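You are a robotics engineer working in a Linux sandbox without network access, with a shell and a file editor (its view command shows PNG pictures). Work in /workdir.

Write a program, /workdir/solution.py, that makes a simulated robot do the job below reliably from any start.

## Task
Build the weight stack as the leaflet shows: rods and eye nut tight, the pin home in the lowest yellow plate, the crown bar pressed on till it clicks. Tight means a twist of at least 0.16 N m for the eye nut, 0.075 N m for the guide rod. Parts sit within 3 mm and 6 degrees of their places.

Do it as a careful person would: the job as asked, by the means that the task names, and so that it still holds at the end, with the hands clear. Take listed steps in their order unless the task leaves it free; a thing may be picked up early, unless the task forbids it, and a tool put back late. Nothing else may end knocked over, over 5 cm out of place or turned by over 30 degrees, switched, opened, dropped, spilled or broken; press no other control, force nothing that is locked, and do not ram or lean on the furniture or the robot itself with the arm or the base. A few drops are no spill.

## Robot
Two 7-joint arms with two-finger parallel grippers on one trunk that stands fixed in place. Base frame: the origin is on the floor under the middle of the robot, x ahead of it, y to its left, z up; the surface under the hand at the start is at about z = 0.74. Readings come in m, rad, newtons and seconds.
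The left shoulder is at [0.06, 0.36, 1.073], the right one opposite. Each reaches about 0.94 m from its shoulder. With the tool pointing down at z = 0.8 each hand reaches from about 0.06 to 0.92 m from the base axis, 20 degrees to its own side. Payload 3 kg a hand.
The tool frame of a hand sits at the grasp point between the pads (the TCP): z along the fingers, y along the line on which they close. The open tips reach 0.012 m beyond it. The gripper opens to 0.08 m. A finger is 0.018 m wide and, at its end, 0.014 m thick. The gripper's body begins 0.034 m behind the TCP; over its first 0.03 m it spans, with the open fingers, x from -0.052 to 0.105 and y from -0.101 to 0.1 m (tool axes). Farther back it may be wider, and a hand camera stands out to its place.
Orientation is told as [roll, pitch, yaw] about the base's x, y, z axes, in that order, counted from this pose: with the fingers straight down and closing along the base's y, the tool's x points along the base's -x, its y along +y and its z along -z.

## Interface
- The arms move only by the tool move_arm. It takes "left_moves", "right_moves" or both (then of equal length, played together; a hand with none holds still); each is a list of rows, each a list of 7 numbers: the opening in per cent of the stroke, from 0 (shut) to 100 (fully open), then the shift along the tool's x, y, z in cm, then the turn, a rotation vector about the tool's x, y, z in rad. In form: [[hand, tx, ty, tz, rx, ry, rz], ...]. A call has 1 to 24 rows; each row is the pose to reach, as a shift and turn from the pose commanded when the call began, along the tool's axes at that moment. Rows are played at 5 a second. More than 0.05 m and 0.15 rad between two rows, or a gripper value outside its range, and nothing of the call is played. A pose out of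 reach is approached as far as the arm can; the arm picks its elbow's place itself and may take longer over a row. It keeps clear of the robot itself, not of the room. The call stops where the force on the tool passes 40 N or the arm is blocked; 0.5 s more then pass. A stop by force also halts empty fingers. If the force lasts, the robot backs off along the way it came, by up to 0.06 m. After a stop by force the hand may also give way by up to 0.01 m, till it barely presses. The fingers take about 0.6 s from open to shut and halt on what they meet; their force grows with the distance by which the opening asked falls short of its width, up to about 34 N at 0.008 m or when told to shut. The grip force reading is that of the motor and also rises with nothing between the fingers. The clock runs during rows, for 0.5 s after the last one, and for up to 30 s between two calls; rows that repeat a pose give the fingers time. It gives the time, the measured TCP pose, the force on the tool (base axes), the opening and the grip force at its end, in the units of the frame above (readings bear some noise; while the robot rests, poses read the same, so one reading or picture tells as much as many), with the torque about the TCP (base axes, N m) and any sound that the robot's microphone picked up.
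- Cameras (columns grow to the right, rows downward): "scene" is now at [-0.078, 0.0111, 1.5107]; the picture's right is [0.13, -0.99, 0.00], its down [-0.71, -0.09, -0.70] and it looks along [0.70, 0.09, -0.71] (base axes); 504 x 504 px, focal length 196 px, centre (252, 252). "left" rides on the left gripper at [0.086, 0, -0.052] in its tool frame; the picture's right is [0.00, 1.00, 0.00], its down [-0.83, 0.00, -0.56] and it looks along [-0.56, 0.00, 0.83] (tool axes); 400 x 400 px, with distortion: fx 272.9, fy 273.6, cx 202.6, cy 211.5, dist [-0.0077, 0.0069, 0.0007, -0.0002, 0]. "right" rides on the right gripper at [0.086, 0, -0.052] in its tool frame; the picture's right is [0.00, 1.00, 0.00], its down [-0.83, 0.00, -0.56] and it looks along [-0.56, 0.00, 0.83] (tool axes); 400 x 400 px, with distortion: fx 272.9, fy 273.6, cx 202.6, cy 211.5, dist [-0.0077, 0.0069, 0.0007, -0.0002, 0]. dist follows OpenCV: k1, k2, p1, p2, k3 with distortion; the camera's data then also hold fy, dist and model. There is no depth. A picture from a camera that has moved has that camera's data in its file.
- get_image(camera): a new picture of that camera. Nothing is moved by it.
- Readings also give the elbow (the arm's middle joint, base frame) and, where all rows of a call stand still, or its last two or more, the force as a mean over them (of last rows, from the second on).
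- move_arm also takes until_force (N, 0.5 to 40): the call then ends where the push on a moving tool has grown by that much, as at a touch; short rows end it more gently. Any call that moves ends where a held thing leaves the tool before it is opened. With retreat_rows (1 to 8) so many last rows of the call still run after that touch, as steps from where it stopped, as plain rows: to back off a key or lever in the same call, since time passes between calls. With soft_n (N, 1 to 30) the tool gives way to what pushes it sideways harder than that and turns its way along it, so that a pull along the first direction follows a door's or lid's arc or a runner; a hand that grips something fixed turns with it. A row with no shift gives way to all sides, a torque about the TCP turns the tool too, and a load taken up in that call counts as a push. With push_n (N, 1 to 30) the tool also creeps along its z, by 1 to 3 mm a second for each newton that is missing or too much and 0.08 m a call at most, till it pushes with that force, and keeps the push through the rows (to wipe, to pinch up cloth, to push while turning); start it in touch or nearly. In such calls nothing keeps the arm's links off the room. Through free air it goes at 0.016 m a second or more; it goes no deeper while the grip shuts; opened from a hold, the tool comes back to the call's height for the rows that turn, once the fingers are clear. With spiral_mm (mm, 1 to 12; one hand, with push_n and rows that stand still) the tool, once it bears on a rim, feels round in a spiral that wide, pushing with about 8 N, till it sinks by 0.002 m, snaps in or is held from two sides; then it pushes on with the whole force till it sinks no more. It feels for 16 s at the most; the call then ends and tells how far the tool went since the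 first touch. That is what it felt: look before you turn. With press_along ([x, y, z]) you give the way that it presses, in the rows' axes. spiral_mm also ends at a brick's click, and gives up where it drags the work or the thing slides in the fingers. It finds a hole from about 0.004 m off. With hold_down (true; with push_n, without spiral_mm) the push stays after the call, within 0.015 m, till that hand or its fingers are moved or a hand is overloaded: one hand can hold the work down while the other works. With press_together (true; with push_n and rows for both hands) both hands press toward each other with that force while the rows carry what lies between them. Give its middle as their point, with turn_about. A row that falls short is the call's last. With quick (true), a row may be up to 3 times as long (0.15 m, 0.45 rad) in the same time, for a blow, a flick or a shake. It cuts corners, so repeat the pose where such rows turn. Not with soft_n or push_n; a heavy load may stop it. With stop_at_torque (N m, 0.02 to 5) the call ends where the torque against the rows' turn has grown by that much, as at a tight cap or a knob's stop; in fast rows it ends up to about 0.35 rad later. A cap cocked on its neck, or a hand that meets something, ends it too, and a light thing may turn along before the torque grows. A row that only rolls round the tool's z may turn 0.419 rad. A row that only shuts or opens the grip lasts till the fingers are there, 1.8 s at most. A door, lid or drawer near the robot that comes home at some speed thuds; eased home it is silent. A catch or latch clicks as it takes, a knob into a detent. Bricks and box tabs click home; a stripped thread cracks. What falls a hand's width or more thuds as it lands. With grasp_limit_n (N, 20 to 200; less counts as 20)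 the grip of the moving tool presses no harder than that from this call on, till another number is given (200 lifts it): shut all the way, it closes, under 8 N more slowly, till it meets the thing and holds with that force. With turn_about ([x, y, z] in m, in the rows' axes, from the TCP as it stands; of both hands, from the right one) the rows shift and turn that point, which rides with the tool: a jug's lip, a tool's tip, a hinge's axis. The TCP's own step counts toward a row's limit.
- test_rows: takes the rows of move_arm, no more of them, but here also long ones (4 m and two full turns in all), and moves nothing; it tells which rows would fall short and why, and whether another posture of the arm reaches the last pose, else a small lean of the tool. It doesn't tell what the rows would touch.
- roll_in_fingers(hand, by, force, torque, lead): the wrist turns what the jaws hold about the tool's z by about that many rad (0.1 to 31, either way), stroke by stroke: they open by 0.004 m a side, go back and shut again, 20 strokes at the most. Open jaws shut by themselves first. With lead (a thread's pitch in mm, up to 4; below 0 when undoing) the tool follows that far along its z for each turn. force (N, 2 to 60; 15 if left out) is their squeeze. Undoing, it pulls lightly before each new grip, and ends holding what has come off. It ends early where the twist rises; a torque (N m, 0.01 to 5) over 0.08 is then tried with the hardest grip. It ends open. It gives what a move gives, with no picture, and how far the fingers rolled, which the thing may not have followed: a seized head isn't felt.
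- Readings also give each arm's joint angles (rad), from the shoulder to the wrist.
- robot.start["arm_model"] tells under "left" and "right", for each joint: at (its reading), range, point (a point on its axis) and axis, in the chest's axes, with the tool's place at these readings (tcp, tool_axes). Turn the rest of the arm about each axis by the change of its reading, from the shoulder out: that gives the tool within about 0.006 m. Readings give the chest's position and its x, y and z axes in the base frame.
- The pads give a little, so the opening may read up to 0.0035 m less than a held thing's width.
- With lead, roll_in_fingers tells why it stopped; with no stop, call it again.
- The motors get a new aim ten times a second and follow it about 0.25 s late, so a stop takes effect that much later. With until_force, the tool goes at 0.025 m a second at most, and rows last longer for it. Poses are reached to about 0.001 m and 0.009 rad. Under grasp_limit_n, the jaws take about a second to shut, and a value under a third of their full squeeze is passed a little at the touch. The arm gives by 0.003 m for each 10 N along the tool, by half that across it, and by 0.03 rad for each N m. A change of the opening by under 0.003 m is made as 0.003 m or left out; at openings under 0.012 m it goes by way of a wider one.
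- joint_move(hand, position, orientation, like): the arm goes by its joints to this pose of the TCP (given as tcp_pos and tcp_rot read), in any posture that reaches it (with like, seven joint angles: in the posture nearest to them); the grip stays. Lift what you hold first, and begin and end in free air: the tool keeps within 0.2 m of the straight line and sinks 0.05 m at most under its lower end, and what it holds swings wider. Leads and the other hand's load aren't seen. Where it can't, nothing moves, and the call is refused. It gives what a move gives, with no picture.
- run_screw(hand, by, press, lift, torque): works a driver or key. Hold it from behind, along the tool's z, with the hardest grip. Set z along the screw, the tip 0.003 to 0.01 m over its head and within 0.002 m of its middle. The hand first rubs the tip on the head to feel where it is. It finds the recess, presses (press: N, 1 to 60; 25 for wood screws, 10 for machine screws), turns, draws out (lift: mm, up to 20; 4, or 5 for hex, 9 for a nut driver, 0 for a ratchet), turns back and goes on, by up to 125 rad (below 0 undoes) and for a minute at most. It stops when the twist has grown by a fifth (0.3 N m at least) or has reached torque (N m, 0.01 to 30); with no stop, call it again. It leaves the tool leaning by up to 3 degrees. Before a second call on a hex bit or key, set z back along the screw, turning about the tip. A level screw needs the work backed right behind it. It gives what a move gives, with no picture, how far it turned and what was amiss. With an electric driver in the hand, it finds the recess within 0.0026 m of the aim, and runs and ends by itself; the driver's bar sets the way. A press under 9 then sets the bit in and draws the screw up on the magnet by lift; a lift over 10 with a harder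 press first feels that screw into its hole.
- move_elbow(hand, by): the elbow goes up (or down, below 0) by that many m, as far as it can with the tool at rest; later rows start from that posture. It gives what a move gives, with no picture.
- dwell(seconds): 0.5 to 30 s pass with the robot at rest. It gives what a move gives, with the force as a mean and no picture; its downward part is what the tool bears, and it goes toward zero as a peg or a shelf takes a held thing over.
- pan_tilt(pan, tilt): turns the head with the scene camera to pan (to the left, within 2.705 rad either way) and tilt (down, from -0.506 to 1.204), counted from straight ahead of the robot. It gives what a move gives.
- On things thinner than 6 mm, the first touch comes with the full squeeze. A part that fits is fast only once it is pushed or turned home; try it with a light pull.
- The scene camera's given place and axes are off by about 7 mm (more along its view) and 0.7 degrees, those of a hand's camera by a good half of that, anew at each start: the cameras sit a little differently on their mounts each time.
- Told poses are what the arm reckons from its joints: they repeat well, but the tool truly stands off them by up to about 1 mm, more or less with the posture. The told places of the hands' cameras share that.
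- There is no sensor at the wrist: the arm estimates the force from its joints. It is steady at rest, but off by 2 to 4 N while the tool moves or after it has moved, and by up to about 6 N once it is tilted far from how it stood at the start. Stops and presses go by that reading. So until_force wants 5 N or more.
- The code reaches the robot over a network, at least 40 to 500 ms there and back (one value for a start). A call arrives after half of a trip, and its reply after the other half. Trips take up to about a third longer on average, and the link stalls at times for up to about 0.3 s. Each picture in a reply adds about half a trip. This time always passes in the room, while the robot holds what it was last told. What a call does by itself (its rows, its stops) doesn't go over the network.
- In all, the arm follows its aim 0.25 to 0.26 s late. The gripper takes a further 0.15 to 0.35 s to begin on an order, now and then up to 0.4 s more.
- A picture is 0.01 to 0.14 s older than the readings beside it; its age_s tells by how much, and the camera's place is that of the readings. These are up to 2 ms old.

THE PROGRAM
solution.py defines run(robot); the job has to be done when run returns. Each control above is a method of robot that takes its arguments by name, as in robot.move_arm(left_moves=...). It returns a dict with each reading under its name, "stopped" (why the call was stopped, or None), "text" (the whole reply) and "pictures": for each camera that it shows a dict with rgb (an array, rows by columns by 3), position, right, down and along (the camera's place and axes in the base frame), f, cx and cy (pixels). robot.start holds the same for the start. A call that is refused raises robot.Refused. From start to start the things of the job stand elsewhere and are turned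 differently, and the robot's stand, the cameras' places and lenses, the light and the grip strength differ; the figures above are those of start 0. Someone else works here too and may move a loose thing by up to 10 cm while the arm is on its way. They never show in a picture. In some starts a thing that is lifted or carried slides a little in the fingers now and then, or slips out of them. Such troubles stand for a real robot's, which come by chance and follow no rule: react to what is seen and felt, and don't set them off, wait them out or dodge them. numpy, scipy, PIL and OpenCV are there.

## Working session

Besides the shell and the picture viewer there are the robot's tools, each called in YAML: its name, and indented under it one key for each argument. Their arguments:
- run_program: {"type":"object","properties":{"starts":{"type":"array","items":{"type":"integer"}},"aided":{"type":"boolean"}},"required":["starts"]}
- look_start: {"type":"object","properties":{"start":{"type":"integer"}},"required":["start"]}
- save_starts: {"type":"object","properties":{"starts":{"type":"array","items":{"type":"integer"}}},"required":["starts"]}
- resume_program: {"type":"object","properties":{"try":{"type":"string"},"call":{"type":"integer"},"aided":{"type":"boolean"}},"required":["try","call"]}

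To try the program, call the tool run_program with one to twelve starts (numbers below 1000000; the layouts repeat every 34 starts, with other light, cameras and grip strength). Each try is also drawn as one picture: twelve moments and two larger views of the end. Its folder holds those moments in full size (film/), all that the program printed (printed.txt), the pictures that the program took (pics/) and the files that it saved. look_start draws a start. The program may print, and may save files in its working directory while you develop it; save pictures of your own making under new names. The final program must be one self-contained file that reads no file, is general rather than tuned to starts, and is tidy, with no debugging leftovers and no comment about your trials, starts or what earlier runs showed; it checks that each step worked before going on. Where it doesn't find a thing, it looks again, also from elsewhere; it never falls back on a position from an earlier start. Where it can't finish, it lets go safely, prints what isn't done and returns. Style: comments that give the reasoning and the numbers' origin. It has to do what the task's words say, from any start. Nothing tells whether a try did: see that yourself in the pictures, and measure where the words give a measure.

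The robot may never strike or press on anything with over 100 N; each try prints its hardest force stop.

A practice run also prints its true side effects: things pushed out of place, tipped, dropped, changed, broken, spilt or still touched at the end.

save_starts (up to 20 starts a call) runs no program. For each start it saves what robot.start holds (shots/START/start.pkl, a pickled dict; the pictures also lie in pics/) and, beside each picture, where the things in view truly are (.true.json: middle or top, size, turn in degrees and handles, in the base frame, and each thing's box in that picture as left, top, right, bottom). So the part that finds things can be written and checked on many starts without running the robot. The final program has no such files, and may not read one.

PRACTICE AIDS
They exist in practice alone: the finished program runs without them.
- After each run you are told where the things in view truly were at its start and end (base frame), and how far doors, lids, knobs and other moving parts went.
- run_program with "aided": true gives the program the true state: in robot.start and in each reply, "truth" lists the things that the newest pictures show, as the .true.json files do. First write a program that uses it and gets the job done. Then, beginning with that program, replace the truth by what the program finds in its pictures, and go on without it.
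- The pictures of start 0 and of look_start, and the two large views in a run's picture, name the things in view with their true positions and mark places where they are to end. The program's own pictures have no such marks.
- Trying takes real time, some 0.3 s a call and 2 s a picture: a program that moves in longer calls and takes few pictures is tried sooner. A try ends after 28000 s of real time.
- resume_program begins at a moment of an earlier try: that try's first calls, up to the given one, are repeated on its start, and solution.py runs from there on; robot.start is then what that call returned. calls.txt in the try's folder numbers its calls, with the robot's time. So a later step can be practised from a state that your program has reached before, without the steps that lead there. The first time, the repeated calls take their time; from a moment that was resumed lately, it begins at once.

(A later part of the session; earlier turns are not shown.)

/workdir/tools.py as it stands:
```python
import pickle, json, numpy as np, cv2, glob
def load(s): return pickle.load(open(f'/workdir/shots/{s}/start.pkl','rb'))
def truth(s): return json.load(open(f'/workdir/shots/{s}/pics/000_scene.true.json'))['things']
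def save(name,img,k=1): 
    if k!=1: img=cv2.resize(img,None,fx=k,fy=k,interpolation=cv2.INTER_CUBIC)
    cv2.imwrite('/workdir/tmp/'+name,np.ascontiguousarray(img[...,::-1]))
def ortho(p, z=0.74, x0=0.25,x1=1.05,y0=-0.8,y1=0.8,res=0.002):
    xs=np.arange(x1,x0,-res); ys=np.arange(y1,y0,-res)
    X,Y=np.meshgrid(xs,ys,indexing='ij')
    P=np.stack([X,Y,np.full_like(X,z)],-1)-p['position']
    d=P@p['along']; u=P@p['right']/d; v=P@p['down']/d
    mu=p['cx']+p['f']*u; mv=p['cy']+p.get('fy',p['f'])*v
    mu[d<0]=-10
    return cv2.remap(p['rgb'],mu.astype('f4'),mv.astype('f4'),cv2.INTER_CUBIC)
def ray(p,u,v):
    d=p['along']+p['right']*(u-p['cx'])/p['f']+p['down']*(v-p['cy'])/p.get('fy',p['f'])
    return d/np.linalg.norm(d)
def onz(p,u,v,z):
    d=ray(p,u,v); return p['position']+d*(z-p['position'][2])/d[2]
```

```bash
cd /workdir; cat dev.py sim.py; for s in 0 2 4 6 7 8 10 13 21 22 30 31; do echo "== $s: $(grep -c . runs/035_start$s/log.txt) $(grep -E -- '--- step' runs/035_start$s/log.txt | tail -1) | $(tail -1 runs/035_start$s/printed.txt | cut -c1-150)"; done
```

```text
import glob,pickle,json,sys,time
for _f in sorted(glob.glob('/workdir/src/*.py')): exec(compile(open(_f).read(),_f,'exec'))
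from tools import load,truth,save
np.set_printoptions(precision=4,suppress=True,linewidth=170)
def draw(view,items,k=3,crop=None,solids=()):
    im=cv2.resize(view.rgb,None,fx=k,fy=k,interpolation=cv2.INTER_CUBIC); al=[]
    for part,T in items:
        e=visible_edges(part,T,view,solids)
        if not len(e): continue
        uv=view.project(apply(T,e[:,:3])); al.append(uv)
        for u in (uv+.5)*k-.5: cv2.circle(im,(int(u[0]*16),int(u[1]*16)),16,(255,0,255),-1,cv2.LINE_AA,4)
    if crop and al:
        uv=np.vstack(al); c=(uv.min(0)+uv.max(0))/2*k; h=max(np.ptp(uv,axis=0).max()*k/2+12*k,20*k)
        M=np.array([[crop/2/h,0,crop/2-c[0]*crop/2/h],[0,crop/2/h,crop/2-c[1]*crop/2/h]])
        im=cv2.warpAffine(im,M,(crop,crop),flags=cv2.INTER_LINEAR)
    elif crop: im=cv2.resize(im,(crop,crop))
    return np.ascontiguousarray(im[::-1,::-1])
def grid(ims,cols):
    ims=list(ims)
    while len(ims)%cols: ims.append(ims[0]*0)
    return np.vstack([np.hstack(ims[i:i+cols]) for i in range(0,len(ims),cols)])
def metric(view,o,u,v,hu,hv,px=480):
    """picture of the plane through o spanned by u (right), v (up), with 5 mm ticks"""
    res=2*max(hu,hv)/px
    a=np.arange(px)*res-max(hu,hv); U,V=np.meshgrid(a,-a)
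    uv=view.project(np.array(o)+U[...,None]*u+V[...,None]*v).astype('f4')
    im=cv2.remap(view.rgb,uv[...,0],uv[...,1],cv2.INTER_CUBIC)
    for i in range(-20,21):
        for j in range(-20,21):
            cv2.circle(im,(int(px/2+i*.005/res),int(px/2+j*.005/res)),2 if i%2==0 and j%2==0 else 1,(0,255,255) if i and j else (255,0,255),-1)
    return im
def axial(view,o,z,h,px=480):
    z=unit(z); u=unit(np.cross(z,view.eye-np.array(o))); return metric(view,o,u,z,h,h,px)
def rview(run,k):
    if isinstance(run,int): run=glob.glob(f'/workdir/runs/{run:03d}_*')[0]
    d=pickle.load(open(f'{run}/v{k:03d}.pkl','rb')); v=View.__new__(View); v.__dict__.update(d); v.img=cv2.GaussianBlur(v.rgb.astype(np.float32),(0,0),0.6); return v
def survey(s):
    d=pickle.load(open(sorted(glob.glob(f'/workdir/runs/*_start{s}/survey.pkl'))[-1],'rb')); V=[]
    for tag,side,p,o in d['views']:
        p=dict(p); p['rgb']=cv2.imdecode(p['rgb'],1); v=View(p,o,np.zeros(3),np.eye(4)); v.tag,v.side=tag,side; V.append(v)
    return V,d['truth'],d['start']
def calibrated(s):
    V,tr,st=survey(s); cal=pickle.load(open('/workdir/tmp/cal.pkl','rb'))[s]
    for side in('left','right'):
        w=wood_tint([v for v in V[:16] if v.side==side])
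        for v in V:
            if v.side==side: v.wood=w; v.cam=v.told@cal[side][0]
    return V,tr,st,cal
def tr_of(tr,k): return [x for x in tr if {'pin':'selector','nut':'eye nut','head':'head pl'}.get(k,k+' stack' if k in('red','yellow','green') else k) in x['name']]
SURVEYS=(0,3,5,9,12,13,17,22,24,30,31,32)
_d=open('/workdir/dbg.py').read()
exec(_d[_d.index('PARTS=dict'):_d.index('def checkpoint')])
def LOG(*a): print(*a)
def ck(run,k):
    if isinstance(run,int): run=glob.glob(f'/workdir/runs/{run:03d}_*')[0]
    d=pickle.load(open(f'{run}/ck{k:02d}.pkl','rb'))
    class R: start=d['start']
    b=Builder(R); b.things=load_things(d['things']); b.base=b.all('base')[0]; b.table,b.kit=d['table'],d['kit']
    for a,x in zip(b.arms,d['arms']): a.__dict__.update(x); a.T=a.aim; a.q=(a.chain.postures(a.T) or [a.q])[0]
    return b
def held_of(v): return Thing(v.kind,PARTS[v.kind],v.T@v.held)
def dry(b):
    """arms that only pretend to move"""
    for a in b.arms:
        def play(poses,a=a,**o):
            for T in poses:
                q=a.chain.inverse(T,a.q)
                if q is None: raise Trouble('IK')
                a.q=q
            a.T=a.aim=poses[-1]; a.opening=a.grip if not a.thing else a.opening; return True
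        a.play=play; a.look=lambda a=a: a.T@MOUNT
    return b
def R(n,s): return glob.glob(f'/workdir/runs/{n:03d}_start{s}')[0]
def overview_views(run,first=0):
    b=ck(run,1); V=[rview(run,k) for k in range(first,first+16)]
    for v in V:
        a=b.left if v.side=='left' else b.right; v.wood=a.wood
        if first==0: v.cam=pose(a.bias)@v.told@a.fix
    return b,V
exec(open('/workdir/dev.py').read())
class FakeArm:
    def __init__(s,st,side):
        s.side=side; s.sign=1 if side=='left' else -1; s.chain=Chain(st,side); s.opening=s.grip=.08; s.load=[]
        s.q=s.chain.postures(tool_pose((.38,s.sign*.42,1.08)))[0]; s.T=s.chain.forward(s.q)[0]
def layout(s):
    st=load(s); T=[]
    for c in('scene','left','right'): T+=json.load(open(f'/workdir/shots/{s}/pics/000_{c}.true.json'))['things']
    T=list({(x['name'],tuple(x['centre'])):x for x in T}.values()); h=np.array(tr_of(T,'head')[0]['centre']); b=h+(-.135,.355,0)
    W0,tb=pickle.load(open('/workdir/tmp/w0.pkl','rb')); d=shift(b[0]-.61,b[1]-.11)
    P=dict(base=BASE,head=HEAD,stand=STAND,holder=HOLDER,rod=ROD)
    W=[Thing(k,P.get(k) or Clutter([Solid(*x) for x in so]),d@t) for k,t,so in W0 if k not in KINDS]
    if s in SURVEYS: W+=[Thing(k,KINDS[k].part,t) for k,t,so in pickle.load(open(f'/workdir/tmp/w{s}.pkl','rb'))[0] if k in KINDS]
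    else:
        for k in('red','yellow','green','buffer','pin'):
            for x in tr_of(T,k):
                t=flat(*x['centre'],np.radians(x['yaw']))
                if k=='pin': t=t@turn(z=np.pi/2)@shift(x=-.02)
                W.append(Thing(k,KINDS[k].part,t))
    return [FakeArm(st,'left'),FakeArm(st,'right')],W,np.array(tb)+np.repeat(d[:2,3],2)
def plan_view(W,k=1,mark=()):
    im=np.zeros((310*k,510*k,3),'u1')
    col=dict(red=(255,60,60),yellow=(255,255,0),green=(0,255,0),clutter=(255,0,255),nut=(0,255,255),pin=(80,80,255))
    for t in W:
        for so in t.solids():
            c=(apply(so.T,CORNERS*so.half)[:,:2]-AREA[::2])/CELL*k; h=cv2.convexHull(c[:,::-1].round().astype('i4'))
            cv2.polylines(im,[h],True,col.get(t.kind,(255,160,0)),1)
            if t in mark: cv2.fillConvexPoly(im,h,(255,255,255))
    return np.ascontiguousarray(im[::-1,::-1])
== 0: 55     if k>=k0 and k<STOP: LOG('--- step',k,s[0]); b.step(*s); (k>15 and b.keep_pin_home()); checkpoint(b,k+1) | FAILED Hopeless('the rod could not be put in its place')
== 2: 253     if k>=k0 and k<STOP: LOG('--- step',k,s[0]); b.step(*s); (k>15 and b.keep_pin_home()); checkpoint(b,k+1) | FAILED Hopeless('the nut could not be put in its place')
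== 4: 275     if k>=k0 and k<STOP: LOG('--- step',k,s[0]); b.step(*s); (k>15 and b.keep_pin_home()); checkpoint(b,k+1) | FAILED Hopeless('no nut can be reached')
== 6: 167     if k>=k0 and k<STOP: LOG('--- step',k,s[0]); b.step(*s); (k>15 and b.keep_pin_home()); checkpoint(b,k+1) | FAILED Hopeless('the yellow could not be put in its place')
== 7: 214     if k>=k0 and k<STOP: LOG('--- step',k,s[0]); b.step(*s); (k>15 and b.keep_pin_home()); checkpoint(b,k+1) | FAILED Hopeless('the pin could not be put in its place')
== 8: 97     if k>=k0 and k<STOP: LOG('--- step',k,s[0]); b.step(*s); (k>15 and b.keep_pin_home()); checkpoint(b,k+1) | FAILED Hopeless('the red could not be put in its place')
== 10: 127     if k>=k0 and k<STOP: LOG('--- step',k,s[0]); b.step(*s); (k>15 and b.keep_pin_home()); checkpoint(b,k+1) | FAILED Hopeless('the yellow could not be put in its place')
== 13: 144     if k>=k0 and k<STOP: LOG('--- step',k,s[0]); b.step(*s); (k>15 and b.keep_pin_home()); checkpoint(b,k+1) | FAILED Hopeless('the yellow could not be put in its place')
== 21: 73     if k>=k0 and k<STOP: LOG('--- step',k,s[0]); b.step(*s); (k>15 and b.keep_pin_home()); checkpoint(b,k+1) | FAILED Hopeless('no buffer can be reached')
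== 22: 346     if k>=k0 and k<STOP: LOG('--- step',k,s[0]); b.step(*s); (k>15 and b.keep_pin_home()); checkpoint(b,k+1) | FAILED Hopeless('no nut can be found')
== 30: 49     if k>=k0 and k<STOP: LOG('--- step',k,s[0]); b.step(*s); (k>15 and b.keep_pin_home()); checkpoint(b,k+1) | FAILED Hopeless('the rod could not be put in its place')
== 31: 201     if k>=k0 and k<STOP: LOG('--- step',k,s[0]); b.step(*s); (k>15 and b.keep_pin_home()); checkpoint(b,k+1) | FAILED Hopeless('no green can be found')
```

```bash
cd /workdir; for s in 2 4 7 8 10 13 21 22 31; do echo "== $s"; grep -E 'TROUBLE|put aside|drag|bad hold|passed its limit' runs/035_start$s/log.txt | cut -c1-170 | tail -12; done
```

```text
== 2
[599 1412s v102] TROUBLE green right arm: stopped in row 3 (right hand): the held thing left the tool; the commanded pose is now the measured one
[648 1497s v111] put aside green [0.58  0.225 0.746] 8.769e-17 0.0002998
[762 1701s v127] bad hold nut left 0.0221 31.9 [0.481 0.054 0.756]
[762 1701s v127] TROUBLE nut the left hand does not hold the nut as it should
[783 1766s v132] drag nut right [0.475 0.05  0.752] [0.325 0.199 0.753] 0 [ 0.  0. -1.]
[807 1819s v137] TROUBLE nut left arm: a pose was out of reach
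[813 1836s v137] put aside nut [0.405 0.1   0.75 ] -3.608e-18 0.0004996
[839 1884s v141] TROUBLE nut no clear way for the left arm
[841 1886s v141] TROUBLE nut no place to lay down the nut
[843 1888s v141] TROUBLE nut no place to lay down the nut
[845 1890s v141] TROUBLE nut no place to lay down the nut
[847 1892s v141] TROUBLE nut no place to lay down the nut
== 4
[771 2058s v117] put aside buffer [ 0.655 -0.2    0.747] -1.015e-17 9.865e-05
[784 2109s v118] put aside buffer [ 0.655 -0.2    0.747] -1.015e-17 0.0004029
[795 2156s v119] put aside buffer [ 0.655 -0.2    0.747] -1.015e-17 0.0003004
[808 2206s v120] put aside buffer [ 0.655 -0.2    0.747] -1.015e-17 0.0003997
[820 2255s v121] put aside buffer [ 0.655 -0.2    0.747] -1.015e-17 0.0001025
[833 2305s v122] put aside buffer [ 0.655 -0.2    0.747] -1.015e-17 0.0003009
[846 2355s v123] put aside buffer [ 0.655 -0.2    0.747] -1.015e-17 0.0002002
[856 2402s v124] put aside buffer [ 0.655 -0.2    0.747] -1.015e-17 0.0003015
[867 2449s v125] put aside buffer [ 0.655 -0.2    0.747] -1.015e-17 0.0006996
[880 2499s v126] put aside buffer [ 0.655 -0.2    0.747] -1.015e-17 0.0003001
[891 2547s v127] put aside buffer [ 0.655 -0.2    0.747] -1.015e-17 0.0008007
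[901 2594s v128] put aside buffer [ 0.655 -0.2    0.747] -1.015e-17 0.0005001
== 7
[107 198s v30] put aside crown [ 0.44  -0.074  0.746] 0.7854 0.0003004
[122 227s v33] put aside pin [0.415 0.001 0.75 ] 3.142 3.445e-07
[460 1177s v79] put aside yellow [ 0.515 -0.449  0.746] 3.142 0.0001023
[573 1400s v94] put aside green [0.69  0.401 0.746] -1.628e-16 0.0054
[596 1435s v100] put aside green [0.69  0.401 0.746] -1.326e-19 0.0002023
[685 1607s v112] TROUBLE pin the pin is not seen in its hole
[692 1618s v114] TROUBLE pin no clear way for the left arm
[696 1626s v115] TROUBLE pin no clear view of the stack
[700 1630s v116] TROUBLE pin no clear view of the stack
[704 1634s v117] TROUBLE pin no clear view of the stack
[708 1637s v118] TROUBLE pin no clear view of the stack
[712 1640s v119] TROUBLE pin no clear view of the stack
== 8
[281 812s v57] put aside red [0.49  0.2   0.746] 1.571 0.0002008
[291 825s v58] TROUBLE red no way to bring the red over the rods
[295 832s v58] put aside red [0.49  0.2   0.746] 1.571 -4.675e-07
[306 847s v59] TROUBLE red no way to bring the red over the rods
[310 854s v59] put aside red [0.49  0.2   0.746] 1.571 -2.819e-07
[319 867s v60] TROUBLE red no way to bring the red over the rods
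[323 873s v60] put aside red [0.49  0.2   0.746] 1.571 -9.895e-05
[330 883s v61]    !! move_arm stops so far: 1, the hardest at 40 N | stopped in row 1 (left hand): the force on the tool passed its limit at 40 N (the readings are from a
[330 883s v61] TROUBLE red left arm: stopped in row 1 (left hand): the force on the tool passed its limit at 40 N (the readings are from after the stop); the commanded po
[341 898s v62] TROUBLE red no way to bring the red over the rods
[345 905s v62] put aside red [0.49  0.2   0.746] 1.571 -0.0002002
[355 919s v63] TROUBLE red no way to bring the red over the rods
== 10
[77 116s v27] put aside yellow [ 0.455 -0.075  0.746] 1.571 0.0001
[95 151s v30] put aside pin [0.455 0.175 0.75 ] -2.356 0.0001984
[106 173s v31] put aside crown [ 0.38  -0.025  0.746] -1.571 0.0001
[312 845s v60] put aside red [0.58  0.4   0.746] 6.84e-17 0.0007986
[359 935s v67] put aside red [0.58  0.375 0.746] -9.948e-17 0.0002
[424 1053s v75] TROUBLE yellow no clear way for the right arm
[426 1055s v75] TROUBLE yellow no clear way for the right arm
[428 1057s v75] TROUBLE yellow no clear way for the right arm
[430 1059s v75] TROUBLE yellow no clear way for the right arm
[432 1061s v75] TROUBLE yellow no clear way for the right arm
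[434 1063s v75] TROUBLE yellow no clear way for the right arm
[436 1065s v75] TROUBLE yellow no clear way for the right arm
== 13
[172 362s v54] TROUBLE no clear way for the right arm
[179 377s v56] TROUBLE no clear way for the right arm
[186 392s v58] TROUBLE no clear way for the right arm
[193 407s v60] TROUBLE no clear way for the right arm
[432 1188s v93] put aside red [ 0.688 -0.199  0.746] -1.476e-17 0.0003
[508 1347s v103] TROUBLE yellow no clear way for the right arm
[515 1362s v105] TROUBLE yellow no clear way for the right arm
[522 1377s v107] TROUBLE yellow no clear way for the right arm
[529 1393s v109] TROUBLE yellow no clear way for the right arm
[536 1409s v111] TROUBLE yellow no clear way for the right arm
[543 1425s v113] TROUBLE yellow no clear way for the right arm
[550 1441s v115] TROUBLE yellow no clear way for the right arm
== 21
[78 118s v28] put aside red [0.538 0.15  0.746] 0.7854 0.0002
[93 143s v31] put aside pin [0.488 0.05  0.75 ] 2.421e-17 0.0003
[108 176s v34] bad hold nut left 0.0222 40.2 [ 0.77  -0.029  0.756]
[108 176s v34] TROUBLE the left hand does not hold the nut as it should
[128 213s v39] TROUBLE no place to lay down the nut
[130 222s v39] TROUBLE no place to lay down the nut
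[132 232s v39] TROUBLE no place to lay down the nut
[134 241s v39] TROUBLE no place to lay down the nut
[136 250s v39] TROUBLE no place to lay down the nut
== 22
[637 1930s v103] TROUBLE green left arm: stopped in row 5 (left hand): the held thing left the tool; the commanded pose is now the measured one
[733 2149s v117] TROUBLE green the stack is not seen where it stood
[796 2309s v126] TROUBLE pin the pin is not seen in its hole
[860 2443s v149] put aside pin [0.437 0.1   0.75 ] 0.7854 -0.0001997
[904 2559s v154] TROUBLE nut right arm: stopped in row 2 (right hand): the held thing left the tool; the commanded pose is now the measured one
[914 2606s v155] TROUBLE nut right arm: stopped in row 2 (right hand): the held thing left the tool; the commanded pose is now the measured one
[926 2658s v156] put aside buffer [ 0.687 -0.175  0.747] 0 -0.0001
[936 2713s v159] drag nut right [ 0.845 -0.297  0.751] [ 0.74  -0.146  0.753] 0 [ 0.123  0.086 -0.989]
[991 2854s v167] TROUBLE nut the nut's thread has not caught
[997 2873s v167] put aside nut [ 0.487 -0.025  0.747] 0.7854 0.001116
[1027 2951s v172] TROUBLE nut right arm: a pose was out of reach
[1032 2959s v172] TROUBLE nut right arm: a pose was out of reach
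== 31
[103 199s v33] put aside red [0.513 0.2   0.746] 1.15e-18 0.0005
[116 220s v36] drag crown left [0.842 0.026 0.746] [ 0.827 -0.034  0.746] 0 [ 0.4   -0.171 -0.9  ]
[120 227s v36] TROUBLE left arm: a pose was out of reach
[147 282s v44] drag crown left [ 0.842 -0.002  0.746] [ 0.827 -0.032  0.746] 0 [ 0.395 -0.183 -0.9  ]
[173 336s v49] put aside crown [ 0.538 -0.05   0.746] 1.571 0.000131
[185 356s v52] drag green left [0.85  0.216 0.746] [0.835 0.125 0.746] 0 [ 0.147 -0.027 -0.989]
[208 399s v57] put aside green [0.488 0.325 0.746] 1.571 3.684e-05
[371 979s v83]    !! move_arm stops so far: 1, the hardest at 40 N | stopped in row 1 (right hand): the force on the tool passed its limit at 40 N (the readings are from 
[371 979s v83] TROUBLE red right arm: stopped in row 1 (right hand): the force on the tool passed its limit at 40 N (the readings are from after the stop); the commanded 
[456 1136s v94] put aside red [ 0.688 -0.2    0.746] -1.034e-17 -9.961e-05
[671 1534s v120] TROUBLE green right arm: stopped in row 11 (right hand): the held thing left the tool; the commanded pose is now the measured one
[682 1561s v123] drag green right [ 0.921 -0.357  0.746] [ 0.929 -0.482  0.746] 0 [ 0.381  0.21  -0.9  ]
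```

```bash
cd /workdir; for s in 0 2 4 6 7 8 10 13 22 30 31; do echo "== $s"; grep -E 'touch rod|regard rod|TROUBLE rod' runs/035_start$s/log.txt | cut -c1-140 | head -9; done; sed -n '/step 16/,$p' runs/035_start22/log.txt | grep -v '^  \(File\|  \)' | sed -n '20,48p' | cut -c1-330
```

```text
== 0
[122 198s v38] regard rod 0.8034 117 [-0.917 -1.441 -0.092] [-0.0005  0.      0.0001] [0.1523 0.083  0.1295] [0.001  0.0013 0.01  ]
[128 208s v38] touch rod [-0.244 -0.328 -0.926] [ 2.9 -0.8 -2.2]
[157 402s v43] regard rod 0.7417 120 [-1.3 -1.3  6. ] [-0.0109 -0.0029 -0.    ] [0.1816 0.0868 0.1825] [0.001  0.0015 0.01  ]
[163 413s v43] touch rod [ 0.  -0.8 -3.5] [-1.4  0.9  0. ]
[166 424s v43] TROUBLE rod the rod's thread has not caught
[178 444s v47] TROUBLE rod the rod is not seen where it stood
[184 448s v49] TROUBLE rod the rod is not seen where it stood
[190 453s v51] TROUBLE rod the rod is not seen where it stood
[196 458s v53] TROUBLE rod the rod is not seen where it stood
== 2
[146 274s v42] regard rod 0.9298 114 [-0.503 -0.164  0.003] [-0.0096 -0.0038  0.    ] [0.2 0.1 3. ] [0.0011 0.0014 0.01  ]
[152 284s v42] touch rod [ 1.203 -1.181 -1.033] [-4.5  4.1 -1.3]
[179 473s v47] regard rod 0.8839 112 [-0.45   1.042 -0.026] [-0.0034 -0.0035 -0.    ] [0.2 0.1 3. ] [0.0012 0.0015 0.01  ]
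[185 483s v47] touch rod [-1.007 -0.74  -1.106] [ 0.1 -0.5 -3. ]
== 4
[158 335s v41] regard rod 0.7705 122 [-0.8 -1.7  1.5] [-0.005  -0.0027 -0.0001] [0.1588 0.069  0.1913] [0.0008 0.0014 0.01  ]
[164 347s v41] touch rod [ 0.2 -0.9 -3.5] [-0.1 -2.8 -1.9]
[193 544s v46] regard rod 0.8443 122 [-0.608 -0.445  0.243] [-0.0011 -0.0034  0.    ] [0.1547 0.0575 0.1382] [0.0008 0.0014 0.01  ]
[199 556s v46] touch rod [-0.4 -0.8  2.1] [ 1.9 -1.8 -1.1]
[201 575s v46] touch rod [ 2.5 -0.8  1.4] [ 0.5 -0.4  0.9]
[203 593s v46] touch rod [ 6.1 -1.2  1. ] [ 0.5 -0.4  0.6]
[204 611s v46] TROUBLE rod the rod does not find its thread
[213 623s v48] regard rod 0.875 112 [ 0.4 -0.3 -7.9] [ 0.0021  0.0392 -0.    ] [0.2 0.1 3. ] [0.0011 0.0014 0.01  ]
[219 634s v48] touch rod [-2.8  1.7  2.5] [-0.1 -1.2 -2.7]
== 6
[144 269s v41] regard rod 0.6984 126 [ 0.12   0.692 -0.083] [-0.0056  0.0049 -0.    ] [0.1933 0.0554 0.1917] [0.0007 0.0017 0.01  ]
[150 280s v41] touch rod [ 0.681 -0.397 -1.166] [-2.2 -1.3 -3.5]
[178 473s v46] regard rod 0.7422 128 [2.  0.4 0.4] [ 0.005   0.0046 -0.    ] [0.1812 0.0537 0.1774] [0.0007 0.0015 0.01  ]
[184 485s v46] touch rod [-0.5 -0.2  1.6] [-0.3 -0.8 -1.5]
[186 504s v46] touch rod [ 2.3 -0.7  1.2] [ 0.5  0.1 -1.7]
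[188 522s v46] touch rod [ 4.3 -0.1  0.8] [-1.3  0.2  0.4]
[189 539s v46] TROUBLE rod the rod does not find its thread
[198 552s v48] regard rod 0.8281 128 [-0.2695  0.1587 -0.2258] [-0.001   0.0272  0.    ] [0.1876 0.0539 0.1649] [0.0007 0.0015 0.01  ]
[204 564s v48] touch rod [-1.2 -0.1 -2.5] [-0.2  1.8 -2.9]
== 7
[142 265s v37] regard rod 0.864 125 [ 1.14   0.905 -0.682] [-0.0043 -0.0073  0.    ] [0.1617 0.0559 0.159 ] [0.0007 0.0014 0.01  ]
[148 276s v37] touch rod [-0.155 -0.261 -0.541] [ 0.1 -0.3 -1.9]
[177 473s v42] regard rod 0.9127 126 [0.862 0.872 0.08 ] [-0.0065 -0.0012  0.    ] [0.1742 0.0584 0.1479] [0.0008 0.0014 0.01  ]
[182 483s v42] touch rod [-0.375 -0.737 -1.355] [-0.1  1.  -3. ]
== 8
[163 314s v42] regard rod 0.6612 121 [-0.628 -1.168  1.176] [-0.0037 -0.0017 -0.0001] [0.244 0.085 0.206] [0.0009 0.0017 0.01  ]
[169 325s v42] touch rod [ 0.8 -0.3 -2.9] [-2.3 -0.7 -1.5]
[198 519s v47] regard rod 0.7213 122 [-0.8 -0.7  2.4] [-0.0054 -0.0013 -0.    ] [0.2057 0.0602 0.2186] [0.0008 0.0016 0.01  ]
[204 531s v47] touch rod [ 0.3 -0.  -3.5] [ 0.7 -0.1 -2.3]
== 10
[125 205s v35] regard rod 0.8607 122 [-1.131  0.196  0.388] [-0.0017  0.0051  0.    ] [0.1996 0.0587 0.1495] [0.0007 0.0015 0.01  ]
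[129 213s v35] touch rod [ 1.3 -1.  -2.7] [-1.1 -2.4 -1.6]
[158 410s v40] regard rod 0.8361 122 [-2.1  1.   1.1] [-0.0007  0.0148 -0.    ] [0.2133 0.0496 0.1514] [0.0007 0.0017 0.01  ]
[164 420s v40] touch rod [ 2.5 -0.1 -3. ] [ 0.5 -0.8 -3.9]
== 13
[213 446s v64] regard rod 0.873 126 [ 0.734 -0.691 -0.039] [-0.0077 -0.001   0.    ] [0.1836 0.0552 0.1752] [0.0007 0.0014 0.01  ]
[219 457s v64] touch rod [ 0.815 -0.732 -1.207] [-2.2 -2.4 -2.5]
[248 653s v69] regard rod 0.8952 124 [ 0.469 -0.593  0.791] [-0.0014  0.0031  0.    ] [0.2125 0.0513 0.141 ] [0.0007 0.0016 0.01  ]
[254 665s v69] touch rod [ 0.6 -0.2 -1.9] [-0.1 -2.8 -1.8]
== 22
[119 243s v35] regard rod 0.7857 126 [ 3.9  0.2 -2.6] [ 0.0016 -0.0275  0.    ] [0.2131 0.0525 0.1824] [0.0006 0.0016 0.01  ]
[125 255s v35] touch rod [1.1 0.3 4.7] [-0.2  0.2  1.1]
[127 275s v35] touch rod [ 0.4 -1.5  4.7] [-0.5  0.  -0.8]
[129 294s v35] touch rod [ 1.2 -5.2  4.6] [-0.3  0.7  1. ]
[130 311s v35] TROUBLE rod the rod does not find its thread
[139 325s v37] regard rod 0.7213 122 [-6.5  0.3  2. ] [-0.0079  0.0613  0.0002] [0.1944 0.0687 0.2125] [0.0007 0.0016 0.01  ]
[145 338s v37] touch rod [1.1 2.5 2.7] [-0.7 -0.2 -1.4]
[147 357s v37] touch rod [ 1.9 -0.9  2.5] [-0.9 -0.1  0.9]
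[149 376s v37] touch rod [ 2.7 -3.7  2.5] [0.3 0.2 1.2]
== 30
[137 248s v38] regard rod 0.8525 122 [-1.  -0.3  3.4] [-0.0031 -0.005   0.    ] [0.1538 0.0552 0.1824] [0.0007 0.0014 0.01  ]
[143 259s v38] touch rod [-0.2 -0.8 -4.7] [ 1.1  1.4 -2.2]
[168 449s v41] TROUBLE rod left arm: stopped in row 7 (left hand): the held thing left the tool; the commanded pose is now the measured one
[175 456s v43] TROUBLE rod the rod is not seen where it stood
[181 461s v45] TROUBLE rod the rod is not seen where it stood
[187 466s v47] TROUBLE rod the rod is not seen where it stood
[193 471s v49] TROUBLE rod the rod is not seen where it stood
[199 476s v51] TROUBLE rod the rod is not seen where it stood
[205 481s v53] TROUBLE rod the rod is not seen where it stood
== 31
[226 430s v61] regard rod 0.7667 120 [ 0.608 -0.056  0.191] [-0.0004  0.0096  0.    ] [0.2163 0.0569 0.1443] [0.0007 0.0017 0.01  ]
[231 438s v61] touch rod [ 1.271 -0.738  0.884] [-0.8  0.7 -1.9]
[233 445s v61] touch rod [ 1.2 -0.9 -1.9] [-3.7  1.   2.1]
[262 635s v66] regard rod 0.8115 122 [-0.2  0.6  4. ] [0.0034 0.0098 0.    ] [0.2 0.  3. ] [0.0007 0.0018 0.01  ]
[266 644s v66] touch rod [ 0.8  0.3 -5. ] [ 3.   0.5 -1.7]
[989 2848s v167]    !! move_arm stops so far: 1, the hardest at 40 N | stopped in row 5 (left hand): touch
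[989 2848s v167] touch nut [ 0.457  0.244 -0.461] [-0.1 -2.3  1.2]
[990 2852s v167] nut turned [0.4 0.4 8.8] [ 1.1 -5.   4.9]
[991 2854s v167] TROUBLE nut the nut's thread has not caught
[997 2873s v167] put aside nut [ 0.487 -0.025  0.747] 0.7854 0.001116
[1001 2883s v167]    !! move_elbow left hand out of reach, approached as far as the arm can: row 1 | stops so far: 1, the hardest at 40 N
[1001 2883s v167] elbow left 0.176 -0.084 [-0.0006 -0.0013  0.003 ]
[1007 2896s v170] confirm nut 0.5112871 [-0.   4.5 -1.6]
[1016 2914s v171] anchor 0.6545 165 [-1.216 -0.82  -0.465] [-0.0015  0.0004 -0.0198] [0.0578 0.0454 0.0834]
[1018 2920s v172] anchor 0.8199 161 [-1.166 -0.936 -0.27 ] [ 0.0002  0.0012 -0.0158] [0.147 0.346 0.17 ]
[1018 2920s v172] regard nut 0.7069 58 [-5.2 -0.3 -2. ] [-0.0175  0.0895 -0.0108] [0.36  0.223 0.157] [0.0058 0.0104 0.0087]
[1024 2935s v172]    !! move_arm stops so far: 1, the hardest at 40 N | stopped in row 5 (right hand): touch
[1024 2935s v172] touch nut [0.9 0.2 1.5] [ 0.5 -1.2 -1.8]
[1025 2947s v172]    !! move_arm the right tool went since the first touch: [0.0, -0.0052, -0.0036] | stops so far: 1, the hardest at 40 N | stopped in row 2 (right hand): it sank and bears again, or is held from two sides; the commanded pose is now the measured one
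[1026 2948s v172]    !! move_arm stops so far: 1, the hardest at 40 N | stopped in row 3 (right hand): touch
[1026 2948s v172] touch nut [ 0.3 -4.6 -2.2] [-0.3 -0.4 -1.8]
[1027 2951s v172]    !! move_arm right hand out of reach, approached as far as the arm can: row 8 (row 8: joint 7 at its end (1 is at the shoulder); short by 0.0 m and 0.052 rad) | stops so far: 1, the hardest at 40 N
[1027 2951s v172] TROUBLE nut right arm: a pose was out of reach
[1030 2955s v172]    !! move_arm stops so far: 1, the hardest at 40 N | stopped in row 1 (right hand): touch
[1032 2959s v172]    !! move_arm right hand out of reach, approached as far as the arm can: row 2 (row 2: joint 7 at its end (1 is at the shoulder); short by 0.01 m and 0.0 rad) | stops so far: 1, the hardest at 40 N
[1032 2959s v172] TROUBLE nut right arm: a pose was out of reach
[1038 2977s v172] elbow right 0.306 -2.852 [ 0.0014 -0.0014  0.0007]
[1044 2988s v175] confirm nut 0.03719412 [  -3.8   -2.1 -173.8]
[1082 3058s v192]    !! move_elbow right hand out of reach, approached as far as the arm can: row 1 | stops so far: 1, the hardest at 40 N
[1082 3058s v192] elbow right 0.2571 -2.843 [ 0.0005 -0.      0.0001]
[1117 3120s v208]    !! move_elbow right hand out of reach, approached as far as the arm can: row 1 | stops so far: 1, the hardest at 40 N
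[1117 3120s v208] elbow right -0.1537 -0.094 [0.0003 0.0004 0.0006]
[1135 3153s v216]    !! move_elbow left hand out of reach, approached as far as the arm can: row 1 | stops so far: 1, the hardest at 40 N
[1135 3153s v216] elbow left -0.09137 0.192 [0.0002 0.     0.0002]
```

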